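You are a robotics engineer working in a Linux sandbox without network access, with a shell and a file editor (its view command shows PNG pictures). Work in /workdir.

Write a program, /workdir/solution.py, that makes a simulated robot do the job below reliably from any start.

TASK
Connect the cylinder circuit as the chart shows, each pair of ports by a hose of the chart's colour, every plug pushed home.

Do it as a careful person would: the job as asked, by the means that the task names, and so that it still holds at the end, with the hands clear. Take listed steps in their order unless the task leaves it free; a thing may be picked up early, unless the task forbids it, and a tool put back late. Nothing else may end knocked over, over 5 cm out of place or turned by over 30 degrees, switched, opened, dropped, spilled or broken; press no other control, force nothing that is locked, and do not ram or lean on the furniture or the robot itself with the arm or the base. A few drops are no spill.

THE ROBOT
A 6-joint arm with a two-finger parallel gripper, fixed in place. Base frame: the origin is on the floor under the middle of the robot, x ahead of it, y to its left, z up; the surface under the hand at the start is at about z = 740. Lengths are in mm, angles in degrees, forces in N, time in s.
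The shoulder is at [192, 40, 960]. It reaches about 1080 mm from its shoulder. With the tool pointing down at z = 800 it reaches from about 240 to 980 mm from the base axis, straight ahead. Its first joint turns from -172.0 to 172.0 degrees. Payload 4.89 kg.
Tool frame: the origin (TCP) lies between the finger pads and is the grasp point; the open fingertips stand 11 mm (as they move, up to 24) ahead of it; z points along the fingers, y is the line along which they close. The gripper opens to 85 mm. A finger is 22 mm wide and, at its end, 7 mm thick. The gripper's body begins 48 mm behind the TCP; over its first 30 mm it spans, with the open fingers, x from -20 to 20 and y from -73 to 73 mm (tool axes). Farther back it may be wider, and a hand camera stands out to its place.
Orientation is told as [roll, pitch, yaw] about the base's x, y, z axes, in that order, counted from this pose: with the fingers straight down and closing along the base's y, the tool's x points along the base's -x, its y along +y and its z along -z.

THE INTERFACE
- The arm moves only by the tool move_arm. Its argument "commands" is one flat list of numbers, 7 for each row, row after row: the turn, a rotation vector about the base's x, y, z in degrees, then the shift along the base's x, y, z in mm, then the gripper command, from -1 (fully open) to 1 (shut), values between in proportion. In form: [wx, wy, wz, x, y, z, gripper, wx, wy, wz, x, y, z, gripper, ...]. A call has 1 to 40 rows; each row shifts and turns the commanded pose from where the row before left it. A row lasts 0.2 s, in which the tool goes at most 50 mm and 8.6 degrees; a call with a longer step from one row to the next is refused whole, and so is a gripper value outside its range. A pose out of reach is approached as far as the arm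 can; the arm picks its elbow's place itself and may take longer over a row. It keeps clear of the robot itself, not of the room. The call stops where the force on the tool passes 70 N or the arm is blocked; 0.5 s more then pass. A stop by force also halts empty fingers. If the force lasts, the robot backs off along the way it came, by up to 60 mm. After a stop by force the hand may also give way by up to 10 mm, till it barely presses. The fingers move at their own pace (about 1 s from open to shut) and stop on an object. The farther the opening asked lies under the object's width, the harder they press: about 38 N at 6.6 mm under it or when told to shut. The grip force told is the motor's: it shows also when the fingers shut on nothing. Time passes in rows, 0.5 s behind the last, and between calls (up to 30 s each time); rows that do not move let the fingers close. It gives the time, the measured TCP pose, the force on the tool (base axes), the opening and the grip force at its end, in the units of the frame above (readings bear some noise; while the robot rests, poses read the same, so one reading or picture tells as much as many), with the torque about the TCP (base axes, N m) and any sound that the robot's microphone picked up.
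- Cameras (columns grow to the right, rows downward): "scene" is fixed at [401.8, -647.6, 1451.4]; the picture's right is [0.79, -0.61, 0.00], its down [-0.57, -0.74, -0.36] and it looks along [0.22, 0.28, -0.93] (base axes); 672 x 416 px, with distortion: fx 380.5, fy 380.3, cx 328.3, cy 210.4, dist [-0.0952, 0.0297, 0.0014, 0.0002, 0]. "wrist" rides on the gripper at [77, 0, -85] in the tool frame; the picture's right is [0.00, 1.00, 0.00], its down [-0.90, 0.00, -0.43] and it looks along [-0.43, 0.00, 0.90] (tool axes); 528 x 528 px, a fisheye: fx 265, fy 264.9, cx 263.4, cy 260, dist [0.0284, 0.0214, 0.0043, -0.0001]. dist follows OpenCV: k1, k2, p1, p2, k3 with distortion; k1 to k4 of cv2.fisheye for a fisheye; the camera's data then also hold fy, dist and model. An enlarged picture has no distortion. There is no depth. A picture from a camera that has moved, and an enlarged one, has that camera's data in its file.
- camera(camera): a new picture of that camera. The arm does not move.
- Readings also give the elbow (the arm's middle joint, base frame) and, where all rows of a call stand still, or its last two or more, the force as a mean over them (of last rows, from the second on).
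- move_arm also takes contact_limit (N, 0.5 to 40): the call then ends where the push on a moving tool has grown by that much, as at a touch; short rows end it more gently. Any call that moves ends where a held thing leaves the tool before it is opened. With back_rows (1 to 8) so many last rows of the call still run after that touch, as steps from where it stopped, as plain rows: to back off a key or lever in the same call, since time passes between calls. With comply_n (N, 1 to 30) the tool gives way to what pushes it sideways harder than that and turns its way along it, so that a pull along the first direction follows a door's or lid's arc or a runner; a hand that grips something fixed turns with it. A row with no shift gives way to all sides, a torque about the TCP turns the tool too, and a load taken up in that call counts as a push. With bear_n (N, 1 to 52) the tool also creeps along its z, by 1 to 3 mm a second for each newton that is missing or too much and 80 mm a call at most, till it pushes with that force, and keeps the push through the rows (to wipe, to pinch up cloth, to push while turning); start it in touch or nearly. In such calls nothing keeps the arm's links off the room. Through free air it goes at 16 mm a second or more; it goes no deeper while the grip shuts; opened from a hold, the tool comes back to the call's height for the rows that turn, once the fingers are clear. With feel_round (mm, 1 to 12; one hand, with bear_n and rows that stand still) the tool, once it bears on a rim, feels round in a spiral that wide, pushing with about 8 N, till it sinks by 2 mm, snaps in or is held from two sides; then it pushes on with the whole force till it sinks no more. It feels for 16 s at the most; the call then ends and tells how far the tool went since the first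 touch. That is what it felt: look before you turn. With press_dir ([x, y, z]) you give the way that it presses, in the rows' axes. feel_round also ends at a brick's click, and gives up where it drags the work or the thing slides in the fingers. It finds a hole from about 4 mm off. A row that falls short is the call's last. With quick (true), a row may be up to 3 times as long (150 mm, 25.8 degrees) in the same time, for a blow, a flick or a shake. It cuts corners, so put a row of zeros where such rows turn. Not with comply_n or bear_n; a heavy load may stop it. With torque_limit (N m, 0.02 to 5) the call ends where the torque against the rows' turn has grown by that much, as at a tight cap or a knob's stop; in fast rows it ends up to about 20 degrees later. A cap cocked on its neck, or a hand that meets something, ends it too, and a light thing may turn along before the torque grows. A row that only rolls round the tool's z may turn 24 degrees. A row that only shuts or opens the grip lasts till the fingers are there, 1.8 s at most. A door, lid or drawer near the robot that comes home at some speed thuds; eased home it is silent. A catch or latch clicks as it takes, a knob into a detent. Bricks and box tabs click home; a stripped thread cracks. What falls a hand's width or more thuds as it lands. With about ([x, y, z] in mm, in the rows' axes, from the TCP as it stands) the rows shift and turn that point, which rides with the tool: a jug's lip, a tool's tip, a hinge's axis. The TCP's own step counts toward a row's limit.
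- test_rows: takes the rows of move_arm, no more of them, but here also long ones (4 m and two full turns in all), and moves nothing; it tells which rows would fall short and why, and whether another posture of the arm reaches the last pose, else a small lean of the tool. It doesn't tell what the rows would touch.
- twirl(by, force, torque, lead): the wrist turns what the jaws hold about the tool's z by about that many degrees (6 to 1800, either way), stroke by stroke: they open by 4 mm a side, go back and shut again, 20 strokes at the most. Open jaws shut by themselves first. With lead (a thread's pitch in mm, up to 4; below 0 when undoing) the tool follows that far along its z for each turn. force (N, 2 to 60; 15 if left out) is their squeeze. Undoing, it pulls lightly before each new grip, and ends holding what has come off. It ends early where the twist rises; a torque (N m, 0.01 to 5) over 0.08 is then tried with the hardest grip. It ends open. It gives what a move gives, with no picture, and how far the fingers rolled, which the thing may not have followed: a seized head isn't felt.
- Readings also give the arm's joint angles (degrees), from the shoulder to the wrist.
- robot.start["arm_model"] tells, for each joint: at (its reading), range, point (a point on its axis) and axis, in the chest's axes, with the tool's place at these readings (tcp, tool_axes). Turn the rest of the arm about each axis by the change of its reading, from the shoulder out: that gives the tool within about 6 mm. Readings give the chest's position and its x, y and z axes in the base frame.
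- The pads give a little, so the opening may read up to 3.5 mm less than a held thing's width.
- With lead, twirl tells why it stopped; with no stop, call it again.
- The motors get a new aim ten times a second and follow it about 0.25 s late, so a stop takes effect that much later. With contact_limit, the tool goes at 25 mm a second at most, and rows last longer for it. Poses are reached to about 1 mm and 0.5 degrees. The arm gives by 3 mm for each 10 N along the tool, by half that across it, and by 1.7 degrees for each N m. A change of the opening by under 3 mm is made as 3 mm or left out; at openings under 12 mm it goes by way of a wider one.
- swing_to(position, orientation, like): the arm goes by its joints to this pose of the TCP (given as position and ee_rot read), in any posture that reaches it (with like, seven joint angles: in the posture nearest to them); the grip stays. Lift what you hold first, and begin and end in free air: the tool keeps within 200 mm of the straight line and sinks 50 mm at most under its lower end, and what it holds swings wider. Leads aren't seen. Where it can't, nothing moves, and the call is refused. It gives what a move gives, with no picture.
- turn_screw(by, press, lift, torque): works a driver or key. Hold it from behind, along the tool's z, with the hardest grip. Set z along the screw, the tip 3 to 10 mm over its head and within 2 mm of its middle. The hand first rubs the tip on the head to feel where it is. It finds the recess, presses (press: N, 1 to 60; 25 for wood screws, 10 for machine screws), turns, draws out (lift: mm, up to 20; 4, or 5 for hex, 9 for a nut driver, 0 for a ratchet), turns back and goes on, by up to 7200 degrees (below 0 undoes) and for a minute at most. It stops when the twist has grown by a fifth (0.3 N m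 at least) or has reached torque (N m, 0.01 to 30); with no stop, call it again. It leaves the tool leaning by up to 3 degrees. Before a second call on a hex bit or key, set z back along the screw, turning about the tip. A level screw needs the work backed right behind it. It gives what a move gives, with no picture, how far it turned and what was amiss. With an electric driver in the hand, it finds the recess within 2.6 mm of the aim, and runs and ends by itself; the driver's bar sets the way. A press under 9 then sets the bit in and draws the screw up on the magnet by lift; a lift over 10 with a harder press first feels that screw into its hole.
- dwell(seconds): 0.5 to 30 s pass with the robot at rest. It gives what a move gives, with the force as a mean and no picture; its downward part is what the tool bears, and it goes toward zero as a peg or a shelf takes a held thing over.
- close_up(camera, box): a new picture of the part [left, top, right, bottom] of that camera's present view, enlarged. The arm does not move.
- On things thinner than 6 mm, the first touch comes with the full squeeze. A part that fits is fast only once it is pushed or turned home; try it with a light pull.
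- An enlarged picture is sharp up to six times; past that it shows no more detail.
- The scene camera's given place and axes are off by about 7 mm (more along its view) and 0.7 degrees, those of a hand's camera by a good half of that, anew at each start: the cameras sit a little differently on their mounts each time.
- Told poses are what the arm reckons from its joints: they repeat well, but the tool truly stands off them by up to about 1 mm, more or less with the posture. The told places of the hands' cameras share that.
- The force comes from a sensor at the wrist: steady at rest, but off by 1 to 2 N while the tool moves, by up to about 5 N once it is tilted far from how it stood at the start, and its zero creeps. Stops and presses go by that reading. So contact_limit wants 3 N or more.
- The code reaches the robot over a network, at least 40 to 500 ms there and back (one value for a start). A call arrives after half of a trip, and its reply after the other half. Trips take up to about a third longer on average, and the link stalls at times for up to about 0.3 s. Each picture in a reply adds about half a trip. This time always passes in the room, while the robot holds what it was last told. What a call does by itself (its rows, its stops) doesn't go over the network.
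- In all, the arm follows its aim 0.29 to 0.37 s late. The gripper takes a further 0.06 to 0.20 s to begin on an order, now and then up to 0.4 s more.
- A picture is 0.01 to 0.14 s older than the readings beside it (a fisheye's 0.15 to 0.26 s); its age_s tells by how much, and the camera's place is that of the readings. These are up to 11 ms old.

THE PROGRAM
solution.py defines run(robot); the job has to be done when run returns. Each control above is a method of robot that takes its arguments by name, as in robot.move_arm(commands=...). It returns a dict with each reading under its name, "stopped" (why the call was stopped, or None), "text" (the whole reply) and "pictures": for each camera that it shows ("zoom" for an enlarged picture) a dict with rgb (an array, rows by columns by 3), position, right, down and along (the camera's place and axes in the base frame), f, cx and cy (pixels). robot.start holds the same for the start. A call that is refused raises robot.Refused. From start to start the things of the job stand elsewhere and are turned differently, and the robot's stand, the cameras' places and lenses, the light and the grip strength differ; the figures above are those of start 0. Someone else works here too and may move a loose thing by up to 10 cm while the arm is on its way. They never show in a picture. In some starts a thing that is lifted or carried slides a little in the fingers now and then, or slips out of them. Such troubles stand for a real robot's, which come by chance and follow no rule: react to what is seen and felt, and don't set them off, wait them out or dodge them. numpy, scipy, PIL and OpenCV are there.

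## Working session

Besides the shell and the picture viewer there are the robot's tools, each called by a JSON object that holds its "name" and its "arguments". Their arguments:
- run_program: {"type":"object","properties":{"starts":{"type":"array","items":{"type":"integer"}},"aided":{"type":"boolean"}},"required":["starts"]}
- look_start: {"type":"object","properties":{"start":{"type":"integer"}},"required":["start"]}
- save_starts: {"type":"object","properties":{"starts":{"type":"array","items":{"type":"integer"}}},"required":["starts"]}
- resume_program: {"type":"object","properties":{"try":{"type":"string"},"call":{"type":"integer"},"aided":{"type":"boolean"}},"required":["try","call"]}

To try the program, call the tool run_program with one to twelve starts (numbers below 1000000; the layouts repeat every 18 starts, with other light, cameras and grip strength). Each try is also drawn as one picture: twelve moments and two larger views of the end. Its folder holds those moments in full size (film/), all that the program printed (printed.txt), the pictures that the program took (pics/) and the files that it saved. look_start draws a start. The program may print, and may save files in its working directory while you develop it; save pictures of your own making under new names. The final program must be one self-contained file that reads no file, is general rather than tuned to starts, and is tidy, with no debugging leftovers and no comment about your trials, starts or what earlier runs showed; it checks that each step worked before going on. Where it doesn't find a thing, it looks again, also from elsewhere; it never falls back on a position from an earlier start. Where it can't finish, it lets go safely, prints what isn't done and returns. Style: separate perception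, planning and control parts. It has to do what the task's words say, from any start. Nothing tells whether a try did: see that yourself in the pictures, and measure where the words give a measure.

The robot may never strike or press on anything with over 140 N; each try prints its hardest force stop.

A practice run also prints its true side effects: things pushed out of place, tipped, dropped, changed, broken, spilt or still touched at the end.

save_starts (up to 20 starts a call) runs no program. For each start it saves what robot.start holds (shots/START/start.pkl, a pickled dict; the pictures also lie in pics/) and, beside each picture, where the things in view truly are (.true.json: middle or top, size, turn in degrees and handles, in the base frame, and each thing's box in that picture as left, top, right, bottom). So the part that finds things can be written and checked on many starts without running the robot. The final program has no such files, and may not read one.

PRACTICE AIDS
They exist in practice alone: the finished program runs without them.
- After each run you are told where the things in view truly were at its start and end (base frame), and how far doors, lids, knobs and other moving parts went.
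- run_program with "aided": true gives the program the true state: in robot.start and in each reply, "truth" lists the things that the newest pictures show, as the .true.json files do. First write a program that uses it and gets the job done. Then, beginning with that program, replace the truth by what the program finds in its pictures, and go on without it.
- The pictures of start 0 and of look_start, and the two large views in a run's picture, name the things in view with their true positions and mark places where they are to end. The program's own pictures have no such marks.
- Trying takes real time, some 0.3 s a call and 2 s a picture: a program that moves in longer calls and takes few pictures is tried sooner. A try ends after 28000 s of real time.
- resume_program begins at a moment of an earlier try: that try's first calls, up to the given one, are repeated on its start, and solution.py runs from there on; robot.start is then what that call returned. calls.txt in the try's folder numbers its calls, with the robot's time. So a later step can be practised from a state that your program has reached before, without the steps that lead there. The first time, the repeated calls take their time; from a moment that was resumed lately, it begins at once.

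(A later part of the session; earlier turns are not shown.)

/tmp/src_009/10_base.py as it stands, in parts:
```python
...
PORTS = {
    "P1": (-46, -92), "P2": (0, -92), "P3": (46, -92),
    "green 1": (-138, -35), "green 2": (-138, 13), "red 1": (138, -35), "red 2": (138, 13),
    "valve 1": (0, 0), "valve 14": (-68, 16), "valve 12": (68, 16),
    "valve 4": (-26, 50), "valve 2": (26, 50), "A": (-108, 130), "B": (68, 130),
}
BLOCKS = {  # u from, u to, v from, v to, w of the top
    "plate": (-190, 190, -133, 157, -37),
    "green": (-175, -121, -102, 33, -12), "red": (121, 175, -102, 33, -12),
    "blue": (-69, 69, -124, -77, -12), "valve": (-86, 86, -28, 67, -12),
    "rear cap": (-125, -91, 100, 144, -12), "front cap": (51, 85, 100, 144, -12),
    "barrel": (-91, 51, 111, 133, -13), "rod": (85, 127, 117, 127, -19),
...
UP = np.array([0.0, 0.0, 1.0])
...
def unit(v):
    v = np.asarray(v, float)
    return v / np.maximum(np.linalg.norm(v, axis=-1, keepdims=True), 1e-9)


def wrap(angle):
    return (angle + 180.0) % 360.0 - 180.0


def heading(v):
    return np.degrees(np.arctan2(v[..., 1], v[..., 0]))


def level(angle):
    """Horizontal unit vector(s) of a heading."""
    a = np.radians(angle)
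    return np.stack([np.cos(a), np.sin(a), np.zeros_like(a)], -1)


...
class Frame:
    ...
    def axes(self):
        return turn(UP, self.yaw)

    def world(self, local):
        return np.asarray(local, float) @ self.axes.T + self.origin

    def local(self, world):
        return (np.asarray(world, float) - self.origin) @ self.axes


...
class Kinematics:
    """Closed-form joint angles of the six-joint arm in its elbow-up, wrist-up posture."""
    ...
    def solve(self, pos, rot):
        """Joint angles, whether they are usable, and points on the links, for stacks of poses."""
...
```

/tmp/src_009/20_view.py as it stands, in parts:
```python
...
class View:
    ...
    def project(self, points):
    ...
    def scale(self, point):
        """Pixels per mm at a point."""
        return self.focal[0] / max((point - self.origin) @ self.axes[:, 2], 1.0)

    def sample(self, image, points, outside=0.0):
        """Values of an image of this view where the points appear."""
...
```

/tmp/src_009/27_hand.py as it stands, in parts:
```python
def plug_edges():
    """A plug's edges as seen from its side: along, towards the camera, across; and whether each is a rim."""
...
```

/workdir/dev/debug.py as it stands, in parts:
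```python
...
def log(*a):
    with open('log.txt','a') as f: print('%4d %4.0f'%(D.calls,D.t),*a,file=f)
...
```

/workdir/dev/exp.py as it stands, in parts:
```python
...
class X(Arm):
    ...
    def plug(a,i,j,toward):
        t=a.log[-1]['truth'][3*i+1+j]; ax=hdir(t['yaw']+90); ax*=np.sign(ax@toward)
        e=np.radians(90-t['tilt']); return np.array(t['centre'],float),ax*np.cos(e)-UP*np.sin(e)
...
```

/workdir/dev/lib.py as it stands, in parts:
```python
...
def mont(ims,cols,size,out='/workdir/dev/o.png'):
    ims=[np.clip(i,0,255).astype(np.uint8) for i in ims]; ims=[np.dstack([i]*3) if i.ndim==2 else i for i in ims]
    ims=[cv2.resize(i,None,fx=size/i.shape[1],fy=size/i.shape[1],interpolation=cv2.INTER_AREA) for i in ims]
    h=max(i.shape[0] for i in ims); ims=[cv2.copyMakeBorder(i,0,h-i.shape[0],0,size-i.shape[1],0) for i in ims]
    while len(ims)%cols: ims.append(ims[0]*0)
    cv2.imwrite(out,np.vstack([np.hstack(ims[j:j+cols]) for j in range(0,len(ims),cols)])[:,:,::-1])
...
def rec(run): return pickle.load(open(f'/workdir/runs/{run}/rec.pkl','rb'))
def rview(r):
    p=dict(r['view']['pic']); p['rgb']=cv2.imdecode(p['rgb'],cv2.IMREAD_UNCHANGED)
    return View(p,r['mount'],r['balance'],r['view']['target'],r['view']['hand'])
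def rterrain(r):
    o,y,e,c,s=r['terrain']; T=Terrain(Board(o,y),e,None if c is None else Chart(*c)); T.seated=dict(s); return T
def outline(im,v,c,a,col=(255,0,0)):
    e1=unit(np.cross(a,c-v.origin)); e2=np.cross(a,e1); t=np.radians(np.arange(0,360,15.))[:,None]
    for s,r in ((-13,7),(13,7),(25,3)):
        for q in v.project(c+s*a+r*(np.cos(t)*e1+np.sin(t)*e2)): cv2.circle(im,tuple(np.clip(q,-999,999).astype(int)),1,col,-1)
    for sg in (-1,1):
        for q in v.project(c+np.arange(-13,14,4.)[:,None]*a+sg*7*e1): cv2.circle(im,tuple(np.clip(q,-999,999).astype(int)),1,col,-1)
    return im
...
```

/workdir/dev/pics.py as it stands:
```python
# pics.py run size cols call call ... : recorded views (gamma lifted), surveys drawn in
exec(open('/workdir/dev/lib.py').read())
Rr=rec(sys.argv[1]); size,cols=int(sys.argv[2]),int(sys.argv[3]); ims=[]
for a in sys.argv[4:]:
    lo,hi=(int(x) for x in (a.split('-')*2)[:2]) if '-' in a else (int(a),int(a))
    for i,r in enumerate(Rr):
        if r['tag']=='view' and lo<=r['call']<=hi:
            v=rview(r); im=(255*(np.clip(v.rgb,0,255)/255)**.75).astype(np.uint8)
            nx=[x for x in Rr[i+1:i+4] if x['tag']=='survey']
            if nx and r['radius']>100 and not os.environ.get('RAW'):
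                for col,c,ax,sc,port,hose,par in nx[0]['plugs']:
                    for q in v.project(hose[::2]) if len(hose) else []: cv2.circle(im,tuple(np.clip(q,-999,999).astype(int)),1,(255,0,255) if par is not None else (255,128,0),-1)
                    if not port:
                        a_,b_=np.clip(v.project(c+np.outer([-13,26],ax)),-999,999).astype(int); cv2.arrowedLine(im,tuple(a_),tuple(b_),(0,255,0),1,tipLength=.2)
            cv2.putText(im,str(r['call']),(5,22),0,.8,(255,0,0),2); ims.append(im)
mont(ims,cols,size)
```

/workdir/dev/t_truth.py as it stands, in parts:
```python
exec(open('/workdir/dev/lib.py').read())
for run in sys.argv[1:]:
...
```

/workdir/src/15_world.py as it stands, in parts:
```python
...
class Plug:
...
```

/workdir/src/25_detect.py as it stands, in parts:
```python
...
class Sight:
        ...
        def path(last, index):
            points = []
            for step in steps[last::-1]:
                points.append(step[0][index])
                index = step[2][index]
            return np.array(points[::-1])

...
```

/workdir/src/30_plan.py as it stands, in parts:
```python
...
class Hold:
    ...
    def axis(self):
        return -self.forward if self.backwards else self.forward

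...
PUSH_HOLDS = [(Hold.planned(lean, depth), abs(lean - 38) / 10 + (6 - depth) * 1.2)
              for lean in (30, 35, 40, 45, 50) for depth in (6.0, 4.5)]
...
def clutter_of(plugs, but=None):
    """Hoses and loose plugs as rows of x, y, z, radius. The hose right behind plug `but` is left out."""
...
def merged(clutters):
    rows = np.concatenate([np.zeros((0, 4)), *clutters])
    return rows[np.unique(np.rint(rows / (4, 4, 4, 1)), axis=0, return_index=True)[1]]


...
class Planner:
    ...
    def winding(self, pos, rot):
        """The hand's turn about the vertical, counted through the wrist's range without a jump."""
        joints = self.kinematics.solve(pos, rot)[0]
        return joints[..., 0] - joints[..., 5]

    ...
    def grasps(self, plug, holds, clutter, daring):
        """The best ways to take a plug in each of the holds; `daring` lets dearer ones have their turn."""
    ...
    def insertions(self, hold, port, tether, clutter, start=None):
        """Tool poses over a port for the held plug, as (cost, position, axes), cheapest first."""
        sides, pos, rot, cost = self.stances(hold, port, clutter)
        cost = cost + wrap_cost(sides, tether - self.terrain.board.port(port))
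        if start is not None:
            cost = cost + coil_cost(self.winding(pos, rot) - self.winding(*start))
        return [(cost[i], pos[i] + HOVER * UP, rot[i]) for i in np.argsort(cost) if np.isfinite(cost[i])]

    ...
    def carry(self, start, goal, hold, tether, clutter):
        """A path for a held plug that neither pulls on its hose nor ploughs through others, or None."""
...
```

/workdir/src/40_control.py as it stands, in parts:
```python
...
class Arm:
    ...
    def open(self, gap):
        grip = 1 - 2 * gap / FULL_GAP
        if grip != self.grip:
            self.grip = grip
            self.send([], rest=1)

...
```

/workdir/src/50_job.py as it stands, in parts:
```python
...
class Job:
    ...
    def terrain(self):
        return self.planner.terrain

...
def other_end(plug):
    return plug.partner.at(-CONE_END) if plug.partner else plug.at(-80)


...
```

View /workdir/dev/o.png

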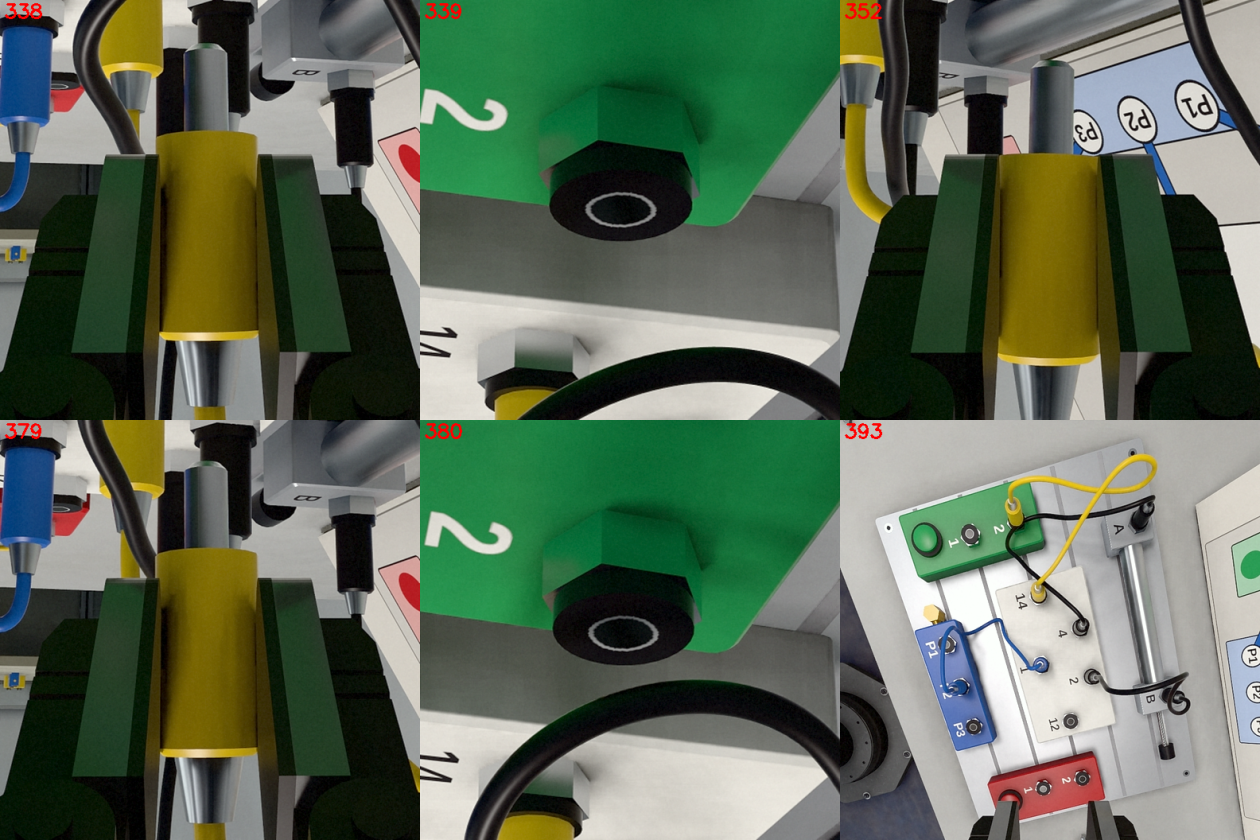

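```bash
cd /workdir && cat > dev/t_flop.py <<'E'
exec(open('/workdir/dev/lib.py').read())
import re
ims=[]
for run in sys.argv[1:]:
    R=rec(run); print(run); T=None
    for r in R:
        if r['tag']=='view': T=rterrain(r)
        if r['tag']=='lying':
            out=[]
            for p in PORTS:
                if p in T.seated: continue
                for l,x in r['lying'].items():
                    if l[0] in T.seated and l[1] in T.seated:
                        q=T.board.local(x[:,:3]); d=np.hypot(*(q[:,:2]-PORTS[p]).T); d[(q[:,2]>60)|(q[:,2]<-4)]=99
                        if d.min()<20: out.append('%s by %s-%s d%d w%d'%(p,l[0][-2:],l[1][-2:],d.min(),q[d.argmin(),2]))
            if out: print('  ',r['call'],out)
            last=r,T
    r,T=last; im=np.full((420,560,3),255,np.uint8); P=lambda q:(int(280+q[0]*1.1),int(230-q[1]*1.1))
    for u0,u1,v0,v1,top in BLOCKS.values(): cv2.rectangle(im,P((u0,v0)),P((u1,v1)),(200,200,200),1)
    for p in PORTS.values(): cv2.circle(im,P(p),8,(255,0,0),1)
    for l,x in r['lying'].items():
        if l[0] in T.seated and l[1] in T.seated:
            for q in T.board.local(x[:,:3]): cv2.circle(im,P(q),1 if q[2]<20 else 2 if q[2]<80 else 4,{'blue':(0,0,255),'yellow':(220,170,0),'black':(0,0,0)}[l[2]],-1)
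    cv2.putText(im,run,(5,15),0,.5,(0,0,0)); ims.append(im)
mont(ims,3,480)
E
python3 dev/t_flop.py 010_start1 010_start2 010_start4 010_start7 010_start12 010_start17; for s in 1 2 4 7 17; do grep -E " push " runs/010_start$s/log.txt | sed -E 's/.*push (.*) h (-?[0-9]+) .*/\1:\2/' | tr '\n' ' '; echo; grep loops runs/010_start$s/log.txt | tail -1 | cut -c17-; done
```

```text
010_start1
   147 ['P1 by P2- 1 d10 w50']
   216 ['P1 by P2- 1 d11 w47', 'green 2 by  4-A d3 w26', 'valve 14 by  4-A d8 w52']
   283 ['P1 by P2- 1 d12 w40', 'green 2 by  4-A d4 w24', 'valve 14 by  4-A d8 w49']
   397 ['P1 by P2- 1 d12 w51']
   561 ['P1 by P2- 1 d12 w48']
010_start2
   95 ['P1 by P2- 1 d3 w47']
   163 ['P1 by P2- 1 d3 w47', 'green 2 by  4-A d2 w21', 'valve 14 by  4-A d1 w44']
   230 ['P1 by P2- 1 d3 w45', 'green 2 by  4-A d3 w20', 'valve 14 by  4-A d1 w44']
   444 ['P1 by P2- 1 d2 w44']
   513 ['P1 by P2- 1 d2 w45']
010_start4
   236 ['green 2 by  4-A d6 w27', 'valve 14 by  4-A d5 w50']
   302 ['green 2 by  4-A d6 w27', 'valve 14 by  4-A d5 w52']
010_start7
   237 ['green 2 by  4-A d8 w39', 'valve 14 by  4-A d5 w54']
   429 ['green 2 by  4-A d7 w40', 'valve 14 by  4-A d4 w54']
010_start12
   193 ['green 2 by  4-A d4 w14', 'valve 14 by  4-A d5 w50']
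   705 ['green 2 by  4-A d17 w37']
   772 ['green 2 by  4-A d17 w37']
   809 ['green 2 by  4-A d17 w36']
   1017 ['valve 14 by  4-A d12 w21']
010_start17
   190 ['green 2 by  4-A d7 w34', 'valve 14 by  4-A d4 w51']
   335 ['green 2 by  4-A d7 w34', 'valve 14 by  4-A d4 w52']
P2:-44 valve 1:-154 P2:-24 valve 4:25 A:165 B:165 valve 2:5 valve 14:-74 green 2:-164 green 2:-164 valve 12:-104 valve 12:-104 red 2:-14 P1:-84 green 1:-174 red 1:-124 P3:-84 
P2- 1 n70 top244| 4-A n76 top54| 2-B n63 top156| 2-14 n61 top90| 2-12 n63 top145|P1- 1 n62 top88|P3- 1 n63 top131
P2:15 valve 1:155 valve 4:35 A:165 B:165 valve 2:-24 valve 14:-44 valve 14:-44 valve 14:-94 valve 14:-154 green 2:145 valve 12:-94 red 2:5 green 1:-54 P1:-114 red 1:-144 P3:-64 
P2- 1 n85 top64| 4-A n71 top47| 2-B n61 top133| 2-14 n63 top65| 2-12 n61 top56|P1- 1 n64 top143|P3- 1 n61 top55
P2:15 valve 1:145 valve 4:35 A:-174 B:165 valve 2:-14 valve 14:-74 green 2:-144 green 2:-144 green 2:-154 valve 12:-104 red 2:-4 P3:-104 red 1:-14 
P2- 1 n113 top85| 4-A n81 top128| 2-B n62 top133| 2-14 n63 top79| 2-12 n63 top75|P3- 1 n62 top82
P2:-45 valve 1:-155 P2:-35 valve 4:34 A:154 B:164 B:164 valve 2:-15 valve 14:-85 green 2:-155 valve 12:-105 red 2:-15 P1:-85 green 1:-175 red 1:-145 P3:-45 
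P2- 1 n94 top133| 4-A n56 top52| 2-B n62 top51| 2-14 n61 top60| 2-12 n61 top55|P1- 1 n62 top89|P3- 1 n61 top59
valve 1:-44 P2:-154 valve 4:35 A:165 B:165 B:165 valve 2:-14 valve 14:-114 green 2:-164 green 2:-164 green 2:-164 valve 12:-54 red 2:-4 P1:-94 green 1:-164 P3:-94 red 1:-14 
P2- 1 n61 top150| 4-A n63 top54| 2-B n62 top61| 2-14 n59 top60| 2-12 n61 top67|P1- 1 n63 top89|P3- 1 n60 top80
```

View /workdir/dev/o.png

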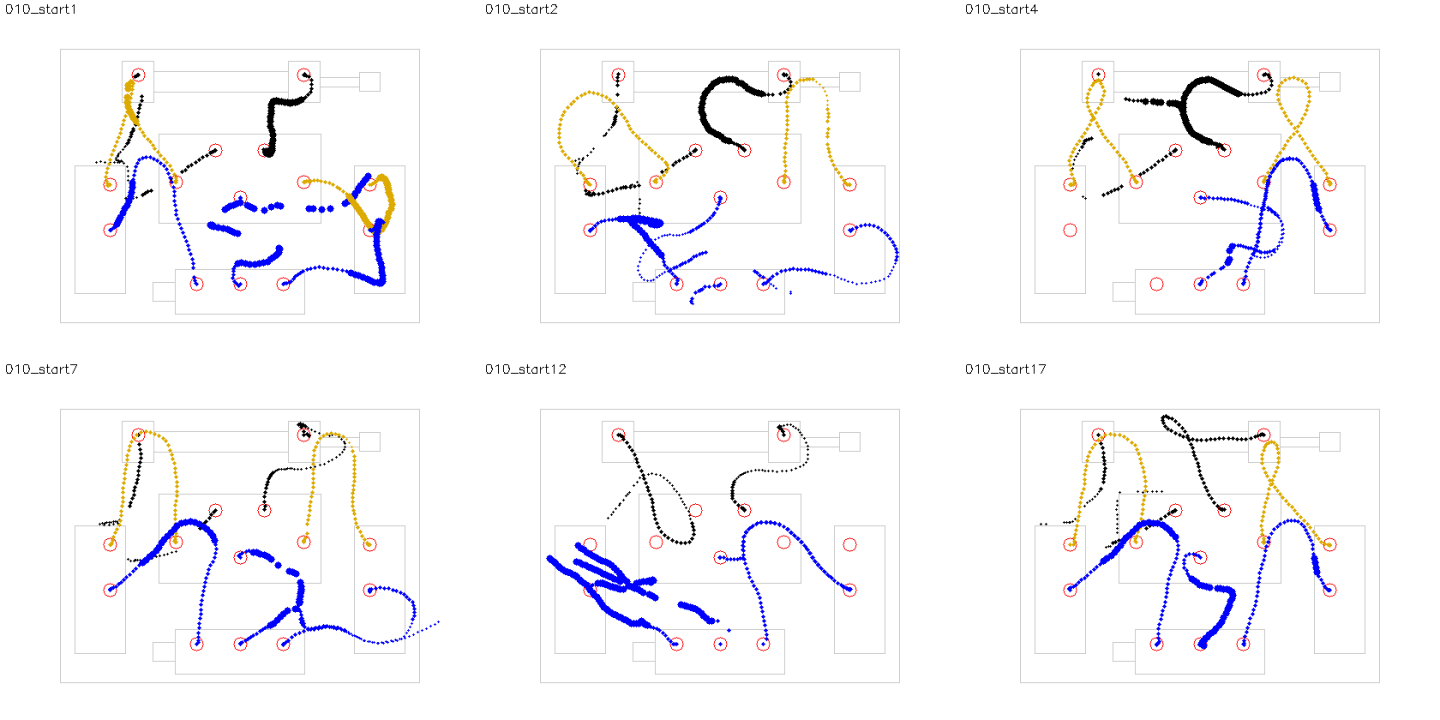

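```bash
cd /workdir && dev/lg 010_start17 205 256 170 | grep -vE "^ ?[0-9]+ [0-9]+ \[" ; dev/lg 010_start17 465 520 170| grep -vE "^ ?[0-9]+ [0-9]+ \["; RAW=1 python3 dev/pics.py 010_start17 420 3 226 231 235 467 472 476
```

```text
 207 466 held 13.9 [0.2 0. 0.1]
 208 466 hold lean 42.6 dtip [-0.8 1.9 0.2] s0.52
 208 466 LAY B spot [293. 126.4 -38.2] phi 0 side 165 rows 67 top 381
 213 486 hold lean 43.0 dtip [-0.1 0.5 0.2] s0.53
 214 486 push B h 165 ring-model [-0.1 0.3] 
 227 516 survey [180.5 128.2 -19.1] bla[278.3 18.4 -41.3] h-38 e-3 s0.48 L0.80>B
 231 528 fit 2 bla[280.6 22.3 -43. ] h-39 e-1 s0.55 L0.80>B 
 235 542 fit 3 bla[279.2 21.1 -42.1] h-40 e-6 s0.51 L0.80>B 
 235 542 take lean 70 back 0 gap 27 cost 34.3 rpy [ 6.7 16.9 24. ] q [-62.7 38.2 97.7 127.9 106.4 -84.6]
 237 546 STOP move_arm 4 stopped in row 3: the force on the tool changed by as much as was asked; the commanded pos [0.8, 0.9, -0.2]
 237 546 SETBACK something is in the fingers' way
 246 561 survey [174. 77.2 -24.1] bla[278.2 18.8 -39.9] h-40 e-9 s0.65 L0.77>B
 250 572 fit 2 bla[280.3 22.2 -42.7] h-39 e-2 s0.55 L0.77>B 
 254 584 fit 3 bla[279.2 21.1 -42. ] h-40 e-6 s0.54 L0.77>B 
 254 584 take lean 70 back 0 gap 27 cost 34.6 rpy [ 6.3 15.5 23.3] q [-63.3 37.8 98.2 128.6 105. -84.8]
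 256 588 STOP move_arm 4 stopped in row 3: the force on the tool changed by as much as was asked; the commanded pos [0.6, 0.6, -0.6]
 256 588 SETBACK something is in the fingers' way
 469 1100 survey [329.2 -28.9 -41. ] yel[261.4 -18.4 -39.6] h172 e4 s0.79 L0.94|yel[269.8 5.8 -40.3] h147 e3 s0.77 L0.94
 473 1111 fit 2 yel[261.9 -19.1 -40.6] h171 e4 s0.73 L0.94 
 476 1117 fit 3 yel[261.8 -18.7 -40.5] h172 e4 s0.77 L0.94 
 476 1117 take lean 40 back 0 gap 27 cost 23.5 rpy [ 12.6 53. -126.3] q [-88.4 40.8 101.3 102.8 49.4 29.1]
 478 1121 STOP move_arm 4 stopped in row 7: the force on the tool changed by as much as was asked; the commanded pos [0.6, -0.1, 1.8]
 478 1121 SETBACK something is in the fingers' way
 486 1132 survey [275.4 -21.6 -48.2] yel[261.4 -18.9 -39.6] h173 e10 s0.79 L0.90|yel[269.9 5.4 -40.5] h146 e0 s0.77 L0.90
 490 1143 fit 2 yel[262. -19.1 -40.7] h171 e4 s0.74 L0.90 
 493 1149 fit 3 yel[262. -18.8 -40.6] h172 e4 s0.78 L0.90 
 493 1149 take lean 45 back 0 gap 27 cost 24.6 rpy [ 11.2 47.9 -127.5] q [-87.4 38.6 103.8 109.2 51.8 33.3]
 495 1153 STOP move_arm 4 stopped in row 7: the force on the tool changed by as much as was asked; the commanded pos [0.5, 0.3, 1.4]
 495 1153 SETBACK something is in the fingers' way
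 503 1164 survey [274.7 -22.2 -48.2] yel[261.5 -18.9 -40.2] h173 e2 s0.76 L0.89|yel[269.7 5.5 -41.2] h145 e-3 s0.75 L0.89
 507 1175 fit 2 yel[270. 5.7 -41.9] h149 e1 s0.79 L0.89 
 510 1183 fit 3 yel[270.2 5.7 -41.9] h147 e1 s0.81 L0.89 
 510 1183 take lean 45 back 0 gap 27 cost 25.6 rpy [ -10.1 46. -172.8] q [-88.2 37.4 110.6 128.5 46.5 72.5]
 512 1187 STOP move_arm 4 stopped in row 7: the force on the tool changed by as much as was asked; the commanded pos [0.3, -0.5, 1.2]
 515 1192 held 13.9 [-0.3 0. 0.8]
 516 1192 hold lean 43.7 dtip [-0.4 -0.3 1.7] s0.53
 516 1192 LAY valve 12 spot [285.2 74.6 -38.2] phi 15 side -54 rows 85 top 383
```

View /workdir/dev/o.png

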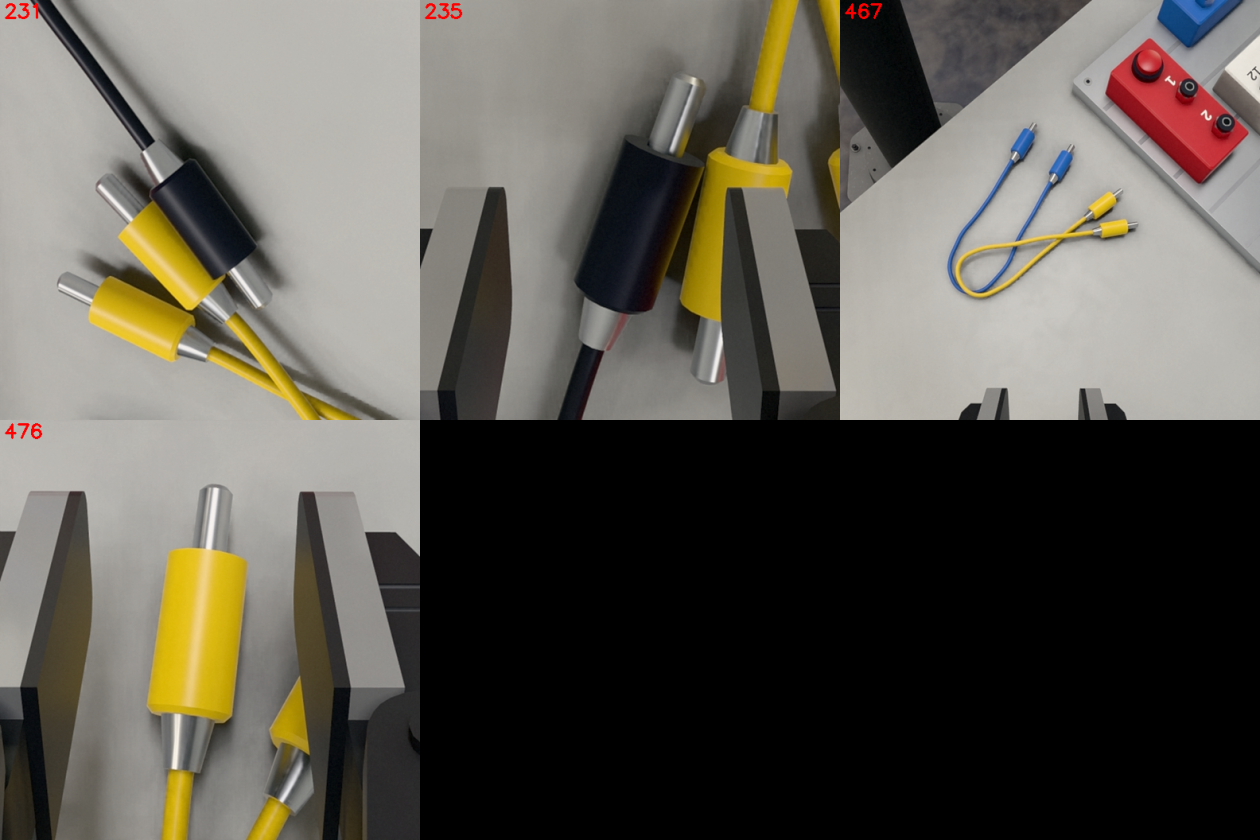

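```bash
cd /workdir && sed -n 50,56p runs/010_start1/calls.txt | cut -c1-250; cat > dev/t_push.py <<'E'
import re,sys
for run in sys.argv[1:]:
    L=open(f'/workdir/runs/{run}/log.txt').read().split('\n'); out=[]; lean=0
    for i,l in enumerate(L):
        m=re.search(r'hold lean ([\d.]+)',l)
        if m: lean=float(m[1])
        m=re.search(r' push (.*) h (-?\d+)',l)
        if not m: continue
        rows=[]; snap=None
        for k in L[i+1:]:
            if 'HEARD snap' in k: snap=len(rows); continue
            q=re.match(r' *\d+ +\d+ +\[([^\]]*)\] \[([^\]]*)\]',k)
            if not q:
                if 'HEARD' in k or 'STOP' in k: continue
                break
            rows.append((float(q[1].split()[2]),float(q[2].split()[2])))
        if snap is None: out.append('%s L%d NO(%.0f,%.0fN)'%(m[1],lean,min(r[0] for r in rows),max(r[1] for r in rows)))
        else: out.append('%s L%d n%d %.1f/%.0fN'%(m[1],lean,snap,rows[snap][0],max(r[1] for r in rows[:snap+1])))
    print(run,'; '.join(out))
E
python3 dev/t_push.py 010_start1 010_start2 010_start4 010_start7 010_start12 010_start17
```

```text
50 106.8 s move_arm
51 114.3 s move_arm
52 115.8 s move_arm
53 115.9 s close_up
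54 116.3 s close_up
55 118.7 s move_arm
56 121.6 s move_arm
010_start1 P2 L41 n2 -13.3/11N; valve 1 L37 n3 -13.4/17N; P2 L40 n2 -13.2/11N; valve 4 L43 n2 -13.6/11N; A L37 n3 -13.8/17N; B L44 n3 -13.6/18N; valve 2 L48 n2 -13.3/9N; valve 14 L41 n3 -13.1/15N; green 2 L50 NO(-14,32N); green 2 L49 n6 -13.3/22N; valve 12 L41 n3 -13.4/14N; valve 12 L41 n3 -13.2/14N; red 2 L41 n2 -13.3/8N; P1 L40 n2 -12.8/8N; green 1 L45 n2 -13.2/13N; red 1 L42 n2 -13.1/9N; P3 L40 n3 -13.0/16N
010_start2 P2 L39 n2 -12.9/15N; valve 1 L53 n2 -13.5/9N; valve 4 L37 n2 -13.6/12N; A L53 n3 -13.5/16N; B L50 n3 -13.4/17N; valve 2 L49 n2 -13.2/14N; valve 14 L40 NO(-14,34N); valve 14 L42 NO(-2,4N); valve 14 L42 NO(-11,32N); valve 14 L53 n4 -12.5/20N; green 2 L47 n8 -12.9/20N; valve 12 L40 n3 -13.4/19N; red 2 L41 n2 -13.3/13N; green 1 L40 n2 -13.6/14N; P1 L40 n2 -12.3/13N; red 1 L39 n3 -13.1/18N; P3 L35 n2 -13.2/12N
010_start4 P2 L40 n2 -13.0/11N; valve 1 L40 n2 -13.1/12N; valve 4 L43 n2 -13.1/13N; A L45 n3 -13.4/18N; B L38 n2 -13.2/10N; valve 2 L37 n2 -12.8/10N; valve 14 L45 n3 -13.0/15N; green 2 L45 NO(-11,32N); green 2 L46 NO(-11,32N); green 2 L50 n8 -13.0/20N; valve 12 L40 n2 -12.9/10N; red 2 L41 n2 -13.1/12N; P3 L40 n4 -13.1/20N; red 1 L41 n2 -13.1/12N
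010_start7 P2 L40 n2 -13.7/12N; valve 1 L38 n2 -12.9/10N; P2 L51 n2 -13.4/13N; valve 4 L43 n2 -13.1/13N; A L45 n3 -13.3/17N; B L39 n2 -13.4/10N; B L41 n3 -13.1/16N; valve 2 L33 n3 -13.8/19N; valve 14 L41 n3 -13.5/20N; green 2 L43 n2 -13.2/10N; valve 12 L41 n3 -13.4/18N; red 2 L40 n2 -13.1/13N; P1 L39 n2 -13.3/13N; green 1 L42 n2 -13.2/10N; red 1 L40 n3 -13.6/18N; P3 L40 n2 -13.4/13N
010_start12 P2 L40 n2 -13.2/14N; valve 1 L39 n3 -13.3/15N; valve 4 L43 n2 -13.0/14N; A L32 n4 -13.7/15N; B L42 n4 -13.7/16N; B L40 n4 -13.5/16N; B L36 n4 -13.5/16N; valve 14 L42 n3 -13.4/18N; P1 L46 n4 -13.8/24N; green 1 L40 n2 -13.4/9N; P3 L40 n3 -13.4/17N; red 1 L40 n2 -13.1/15N; valve 2 L40 n2 -13.2/14N; valve 14 L38 n2 -13.0/14N; valve 14 L41 n8 -13.5/13N
010_start17 valve 1 L51 n2 -13.2/13N; P2 L43 n3 -13.2/12N; valve 4 L43 n2 -13.2/12N; A L42 n2 -13.3/11N; B L43 n2 -12.4/8N; B L40 n2 -13.0/9N; valve 2 L50 n3 -13.3/18N; valve 14 L34 n3 -13.5/18N; green 2 L40 NO(-0,1N); green 2 L41 NO(-0,2N); green 2 L41 n2 -12.8/8N; valve 12 L44 n2 -13.5/11N; red 2 L41 n2 -13.2/11N; P1 L42 n2 -13.1/11N; green 1 L41 n2 -13.3/8N; P3 L37 n2 -13.2/10N; red 1 L39 n3 -13.3/17N
```

```bash
cd /workdir
cat > dev/t_case.py <<'E'
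exec(open('/workdir/dev/lib.py').read())
def case(run,call):
    R=rec(run); s=run.split('start')[1]; K=Kinematics(pickle.load(open(f'/workdir/shots/{s}/start.pkl','rb')))
    T=rterrain([r for r in R if r['tag']=='view' and r['call']<=call][-1]); sv=[r for r in R if r['tag']=='survey' and r['call']<=call][-1]
    ly=[r for r in R if r['tag']=='lying' and r['call']<=call]; ly=ly[-1]['lying'] if ly else {}
    pl=[Plug(c,ce,ax,sc,po,None,h) for c,ce,ax,sc,po,h,pa in sv['plugs']]
    for p,x in zip(pl,sv['plugs']): p.partner=None if x[6] is None else pl[x[6]]
    return Planner(K,T),pl,ly
if __name__=='__main__':
    P,pl,ly=case(sys.argv[1],int(sys.argv[2])); first,port=sys.argv[3:5]; b=P.terrain.board
    p=next(q for q in pl if q.port==first).partner; others=merged([clutter_of([q for q in pl if q not in (p,p.partner)])]+[r for l,r in ly.items() if first not in l])
    cl=merged([clutter_of(pl,p),others]); te=other_end(p); print(b.local(p.centre))
    G=P.grasps(p,PUSH_HOLDS,cl,0); print([(g.hold.lean,round(g.cost,1),int(P.winding(g.pos,g.rot)),P.kinematics.solve(g.pos,g.rot)[0].round()) for g in G[:4]])
    for g in G[:2]:
        for c,pos,rot in P.insertions(g.hold,port,te,others,(g.pos,g.rot))[:4]: print('  ',round(c,1),int(wrap(heading(rot@g.hold.side)-b.yaw)),int(P.winding(pos,rot)),P.carry((g.above,g.rot),(pos,rot),g.hold,te,others) is not None)
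E
python3 dev/t_case.py 010_start1 465 "valve 12" "red 2"; dev/lg 010_start4 150 200 150 | grep -vE "^ ?[0-9]+ [0-9]+ \["; python3 dev/t_case.py 010_start4 190 "valve 4" "A"; dev/lg 010_start7 295 345 150 | grep -vE "^ ?[0-9]+ [0-9]+ \["
```

```text
[221.81 -18.41 -39.8 ]
[]
 154 390 survey [-135.7 75. -19.1] bla[-213.9 89.5 -38.6] h143 e-25 s0.60 L0.64>valve 4
 158 405 fit 2 bla[-214. 89.1 -39.7] h144 e-23 s0.55 L0.64>valve 4 TRUE-est [ 1.3 -1.2 2.8] yaw 44.0 tilt 71
 162 419 fit 3 bla[-213.9 89. -39.4] h143 e-24 s0.51 L0.64>valve 4 TRUE-est [ 1.2 -1.2 2.6] yaw 44.0 tilt 71
 162 419 take lean 40 back 0 gap 27 cost 0.2 rpy [ -0. 26.1 -170.3] q [-32.4 49.8 85.9 155.7 72.8 140.9]
 166 428 held 13.6 [-0. 0. -0.3]
 167 428 hold lean 45.8 dtip [-2.1 4. -0.3] s0.40
 170 436 PUT DOWN at [-239.2 100.3 -39.1]
 179 456 survey [-128.1 74.8 -10.9] bla[-239.3 102. -42.3] h154 e3 s0.59 L0.61>valve 4
 183 471 fit 2 bla[-239.8 100.5 -39.7] h151 e-17 s0.56 L0.61>valve 4 TRUE-est [1.9 0.2 2.6] yaw 52.0 tilt 75
 187 484 fit 3 bla[-239.6 101.1 -39.6] h148 e-18 s0.54 L0.61>valve 4 TRUE-est [ 1.6 -0.5 2.6] yaw 52.0 tilt 75
 187 484 take lean 40 back 0 gap 27 cost 0.4 rpy [ -0. 32. -163.8] q [-32.8 52.5 83.5 158.3 66.4 135.7]
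 191 494 held 13.6 [-0.3 0. 0.3]
 192 494 hold lean 42.5 dtip [-1.1 2.6 0.4] s0.49
 194 501 hold lean 43.6 dtip [ 0. 0.5 -0.1] s0.48
 197 512 PUT DOWN at [-240.4 100.3 -38.6]
[-239.31  101.98  -42.28]
[(50, np.float64(1.2), -169, array([-36.,  55.,  88., 171.,  55., 134.])), (50, np.float64(2.7), -169, array([-36.,  55.,  88., 171.,  55., 134.])), (50, np.float64(3.0), -169, array([-36.,  55.,  88., 171.,  55., 134.])), (45, np.float64(4.5), -162, array([-38.,  57.,  86., 168.,  47., 125.]))]
   0.3 -174 -139 True
   0.6 -164 -125 True
   1.0 -154 -109 True
   1.6 -144 -94 True
   0.3 -174 -139 True
   0.6 -164 -125 True
   1.0 -154 -109 True
   1.6 -144 -94 True
 298 816 survey [175.6 97. -19.1] bla[296.3 98.7 -42.1] h1 e3 s0.53 L0.86>B
 302 829 fit 2 bla[295.7 97.2 -42.1] h7 e-4 s0.58 L0.86>B 
 306 848 fit 3 bla[295.8 98.8 -42.8] h-1 e-1 s0.58 L0.86>B 
 306 848 take lean 40 back 0 gap 27 cost 0.2 rpy [ 0.1 45.7 52.2] q [ -57.3 50.3 97.2 166.3 132.5 -116.9]
 310 858 held 13.9 [0. 0. 0.5]
 311 858 hold lean 43.8 dtip [-1.1 3.2 0.1] s0.55
 313 871 hold lean 47.3 dtip [ 0.1 1.8 -0.1] s0.50
 316 886 PUT DOWN at [219.7 79.6 -39.5]
 325 914 survey [139.3 107. -10.8] bla[221.8 79.7 -38.9] h-15 e-21 s0.63 L0.76>B
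 329 925 fit 2 bla[221.4 79.2 -38.7] h-16 e-23 s0.58 L0.76>B 
 333 943 fit 3 bla[221.2 79.4 -38.5] h-15 e-23 s0.66 L0.76>B 
 333 943 take lean 45 back 0 gap 27 cost 0.9 rpy [ 0. 21.1 28.9] q [-58.6 42. 92.8 133.7 111.1 -87.3]
 337 953 held 13.9 [-0.6 0. -0. ]
 338 953 hold lean 50.1 dtip [-1.1 3. -0.1] s0.55
 341 963 PUT DOWN at [240.5 79.8 -39.8]
```

```bash
cd /workdir && cat > dev/t_fit.py <<'E'
# collect the three-view fits that have a truth; cache them
exec(open('/workdir/dev/lib.py').read())
import re
def collect():
    out=[]
    for run in sorted(glob.glob('/workdir/runs/01*')):
        run=os.path.basename(run)
        if not os.path.exists(f'/workdir/runs/{run}/rec.pkl'): continue
        R=[r for r in rec(run) if r['tag']=='view']
        for l in open(f'/workdir/runs/{run}/log.txt'):
            m=re.search(r'^ *(\d+) .*fit 3 (\w+)\[([^\]]*)\] h(-?\d+) e(-?\d+).*TRUE-est \[([^\]]*)\] yaw \S+ tilt (\S+)',l)
            if not m: continue
            i=max(i for i,r in enumerate(R) if r['call']<=int(m[1])); T=rterrain(R[i]); b=T.board
            c=b.world(np.array(m[3].split(),float)); e=np.radians(float(m[5])); a=level(float(m[4])+b.yaw)*np.cos(e)+UP*np.sin(e)
            true=c+2.5*a+b.axes@np.array(m[6].split(),float)
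            out.append(dict(run=run,call=int(m[1]),colour={'bla':'black','blu':'blue','yel':'yellow'}[m[2]],c=c,a=a,true=true,tilt=float(m[7]),recs=[{k:v for k,v in r.items() if k!='truth'} for r in R[i-2:i+1]]))
    pickle.dump(out,open('/workdir/dev/fits.pkl','wb'))
if __name__=='__main__':
    collect(); F=pickle.load(open('/workdir/dev/fits.pkl','rb')); ims=[]
    for f in F:
        if f['colour']=='black':
            d=f['true']-f['c']-2.5*f['a']; print(f['run'],f['call'],d,round(f['tilt']-90-np.degrees(np.arcsin(f['a'][2]))))
            if d[2]>2 and len(ims)<9:
                for r in f['recs']:
                    v=rview(r); im=outline((255*(np.clip(v.rgb,0,255)/255)**.6).astype(np.uint8),v,f['c'],f['a']); x,y=v.project(f['c']).astype(int); h=int(30*v.scale(f['c'])); ims.append(im[max(y-h,0):y+h,max(x-h,0):x+h])
    mont(ims,3,380)
E
python3 dev/t_fit.py
```

```text
010_start1 160 [0.21 0.35 2.  ] 1
010_start1 192 [-1.77 -0.07  2.4 ] -4
010_start12 111 [0.07 0.07 0.9 ] -1
010_start12 145 [-0.63  0.36  0.6 ] 3
010_start12 170 [-0.5  -0.07  1.3 ] 0
010_start17 109 [-0.21  0.21  1.  ] -2
010_start17 134 [-0.14  0.    1.5 ] 1
010_start17 167 [-0.64 -0.78  1.3 ] 4
010_start2 109 [0.43 0.99 1.3 ] 5
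010_start2 141 [ 0.56 -1.7   3.5 ] 8
010_start4 108 [-0.57 -0.42  1.8 ] 5
010_start4 130 [-0.35  0.64  1.4 ] 4
010_start4 162 [-1.7   0.01  2.6 ] 5
010_start4 187 [-1.49 -0.77  2.6 ] 3
010_start4 214 [-0.99 -1.13  2.4 ] -1
010_start7 181 [-0.49 -0.21  1.1 ] 1
010_start7 213 [-0.07 -1.34  1.6 ] 7
011_start2 37 [0.85 0.85 1.1 ] 5
```

View /workdir/dev/o.png

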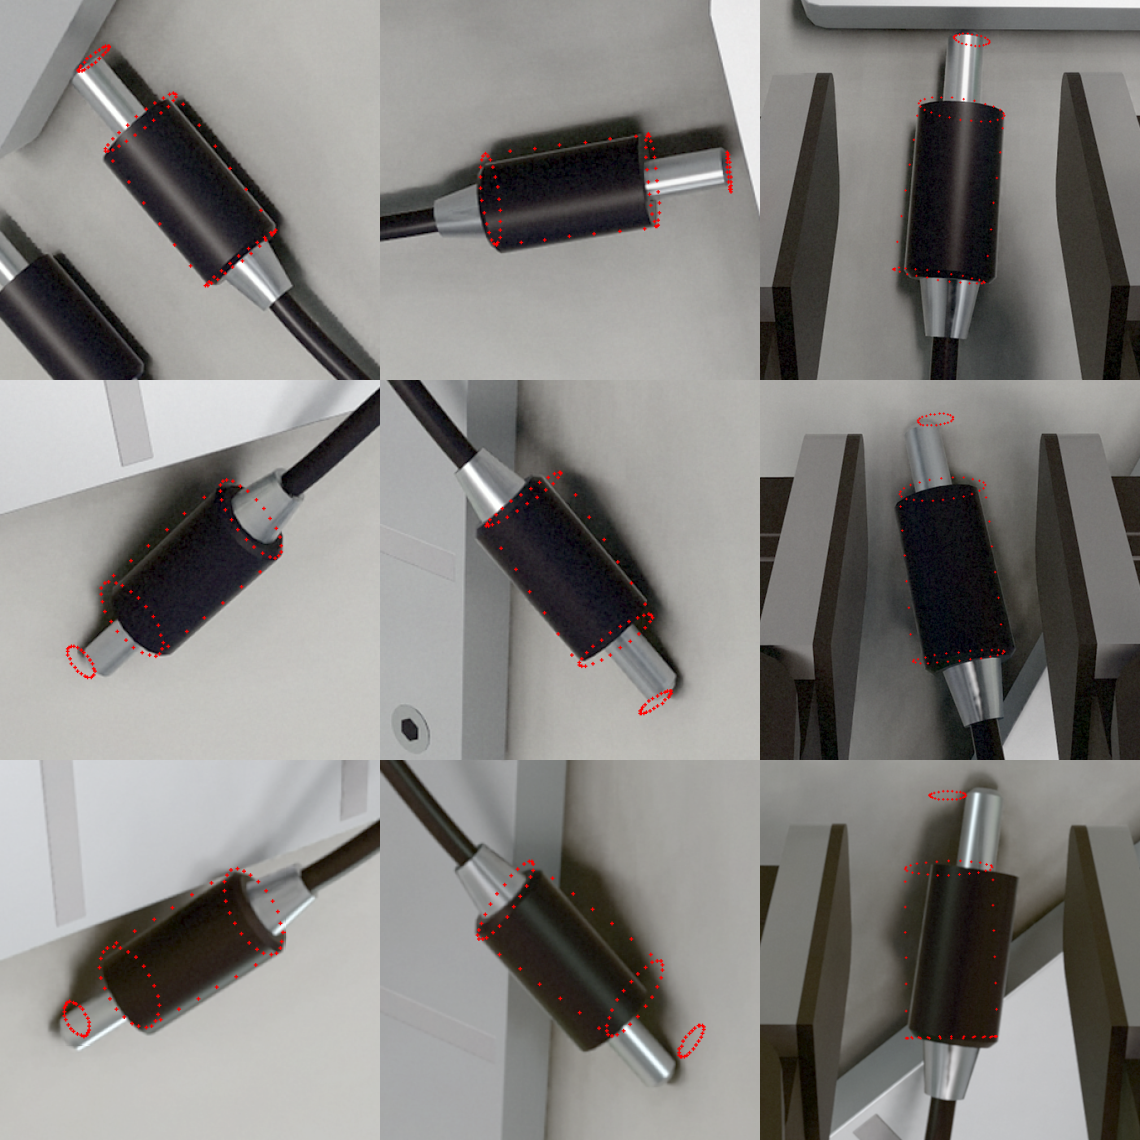

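```bash
cd /workdir && cat dev/t_held.py; cat > dev/x_edge.py <<'E'
def edge_score(view, centres, axes, blur):
    """How sharp a view is across the edges of plugs at trial places."""
    if ("smooth", blur) not in view.cache:
        view.cache["smooth", blur] = cv2.GaussianBlur(np.sqrt(view.rgb + 6), (0, 0), blur * view.scale(view.target))
    edges, is_rim = plug_edges()
    across = unit(np.cross(axes, view.origin - centres))
    frames = np.stack([axes, np.cross(across, axes), across], 1)
    normals = blur * np.where(is_rim[:, None], (1, 0, 0), (0, 0, 1))
    sides = [view.sample(view.cache["smooth", blur], centres[:, None] + (edges + s * normals) @ frames) for s in (-1, 1)]
    step = np.linalg.norm(sides[0] - sides[1], axis=2)
    return np.mean(step / (step + KS), 1)
KS=1.4
def sharpen(views, plug, plan=((2.0,.7),(1.4,.5),(1.0,.5),(.7,.35),(.5,.35),(.35,.25),(.25,.25)), n=600, keep=20):
    rng = np.random.default_rng(0)
    centres, axes = plug.centre[None], plug.axis[None]
    for spread, blur in plan:
        centres = np.resize(centres, (n, 3)) + rng.normal(size=(n, 3)) * spread * 0.7
        axes = unit(np.resize(axes, (n, 3)) + rng.normal(size=(n, 3)) * spread * 0.04)
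        score = sum(edge_score(view, centres, axes, blur) for view in views) / len(views)
        elite = np.argsort(-score)[:keep]
        centres, axes = centres[elite], axes[elite]
    return centres[:10].mean(0), unit(axes[:10].mean(0)), score.max()
E
cat > dev/t_fit2.py <<'E'
exec(open('/workdir/dev/lib.py').read()); exec(open('/workdir/dev/x_edge.py').read())
F=pickle.load(open('/workdir/dev/fits.pkl','rb')); res={}
for f in F:
    V=[rview(r) for r in f['recs']]; t=time.time(); c,a,s=sharpen(V,Plug(f['colour'],f['c'],f['a']))
    d0=f['true']-f['c']-2.5*f['a']; d=f['true']-c-2.5*a; e=lambda a:abs(f['tilt']-90)-abs(np.degrees(np.arcsin(a[2])))
    res.setdefault(f['colour'],[]).append([*d0,e(f['a']),*d,e(a),s])
    if f['colour']=='black' or np.linalg.norm(d)>1.6: print(f['run'],f['call'],f['colour'],d0,round(e(f['a'])),d,round(e(a)),round(s,2),'%.1fs'%(time.time()-t))
for k,v in res.items(): print(k,len(v),np.mean(v,0),np.std(v,0),sep='\n  ')
E
python3 dev/t_fit2.py
```

```text
exec(open('/workdir/dev/lib.py').read())
ims=[]
for run in sys.argv[1:]:
  for r in rec(run):
    if r['tag']=='view' and r['radius'] in (27,29):
        v=rview(r); H=Hold(**{k:r['hold'][k] for k in ('centre','lean','backwards')})
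        if H.backwards or H.lean>55: continue
        t=time.time(); tip,l,s=fit_held(v,H.centre,H.lean); F=Hold(tip,l); c=F.centre=tip-26*F.axis; d=F.tip-H.tip
        print(run,r['call'],'lean %.0f'%H.lean,'dlean %.1f'%(l-H.lean),'tip ax,side,y',np.array([d@H.axis,d@H.side,d[1]]),'s %.2f'%s,'%.1fs'%(time.time()-t))
        im=(255*(np.clip(v.rgb,0,255)/255)**.6).astype(np.uint8); e,_=plug_edges()
        for q in v.project((c+e@np.array([F.axis,F.side,(0,1,0)]))@v.hand[1].T+v.hand[0]): cv2.circle(im,tuple(np.rint(q).astype(int)),1,(255,0,0),-1)
        ims.append(im[:,150:378])
mont(ims[:14],7,228)
010_start1 160 black [0.21 0.35 2.  ] -1 [-0.13 -0.41  1.04] -1 0.65 0.2s
010_start1 192 black [-1.77 -0.07  2.4 ] 4 [-0.41 -0.38  0.91] 0 0.62 0.2s
010_start12 111 black [0.07 0.07 0.9 ] -1 [-0.12 -0.29 -0.15] 0 0.62 0.2s
010_start12 145 black [-0.63  0.36  0.6 ] -3 [ 0.4   0.01 -0.57] 0 0.59 0.2s
010_start12 170 black [-0.5  -0.07  1.3 ] 0 [ 0.26 -0.13  0.31] 0 0.59 0.2s
010_start17 109 black [-0.21  0.21  1.  ] -2 [-0.53  0.04  0.07] 0 0.59 0.2s
010_start17 134 black [-0.14  0.    1.5 ] -1 [ 0.39 -0.62  0.2 ] -1 0.68 0.2s
010_start17 167 black [-0.64 -0.78  1.3 ] -4 [-0.05 -0.24  0.11] 0 0.6 0.2s
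010_start2 109 black [0.43 0.99 1.3 ] -5 [0.27 0.82 0.41] -1 0.61 0.2s
010_start2 141 black [ 0.56 -1.7   3.5 ] -8 [ 0.38 -0.09  1.2 ] 0 0.56 0.2s
010_start4 108 black [-0.57 -0.42  1.8 ] -5 [-0.43 -0.71  0.43] -1 0.58 0.1s
010_start4 130 black [-0.35  0.64  1.4 ] -4 [-0.13  0.21 -0.27] -1 0.65 0.2s
010_start4 162 black [-1.7   0.01  2.6 ] -5 [-0.51 -0.16  0.49] 0 0.63 0.2s
010_start4 187 black [-1.49 -0.77  2.6 ] -3 [-0.59 -0.85  1.09] 0 0.59 0.2s
010_start4 214 black [-0.99 -1.13  2.4 ] 1 [-0.32 -0.51  0.12] 0 0.66 0.2s
010_start7 181 black [-0.49 -0.21  1.1 ] -1 [-0.05 -0.94 -0.27] 0 0.62 0.1s
010_start7 213 black [-0.07 -1.34  1.6 ] -7 [ 0.14  0.06 -0.83] 0 0.58 0.1s
011_start2 37 black [0.85 0.85 1.1 ] -5 [0.48 0.74 0.47] 0 0.64 0.2s
blue
  33
  [ 0.09 -0.18  0.3   0.15 -0.08 -0.08  0.16 -0.13  0.6 ]
  [0.48 0.55 0.57 1.08 0.42 0.45 0.54 0.36 0.03]
black
  18
  [-0.41 -0.17  1.69 -2.78 -0.05 -0.19  0.26 -0.31  0.62]
  [0.72 0.72 0.73 2.88 0.35 0.46 0.55 0.31 0.03]
yellow
  24
  [ 0.01 -0.17  0.38 -0.62 -0.03 -0.18  0.22 -0.04  0.6 ]
  [0.44 0.47 0.78 1.25 0.37 0.42 0.64 0.57 0.05]
```

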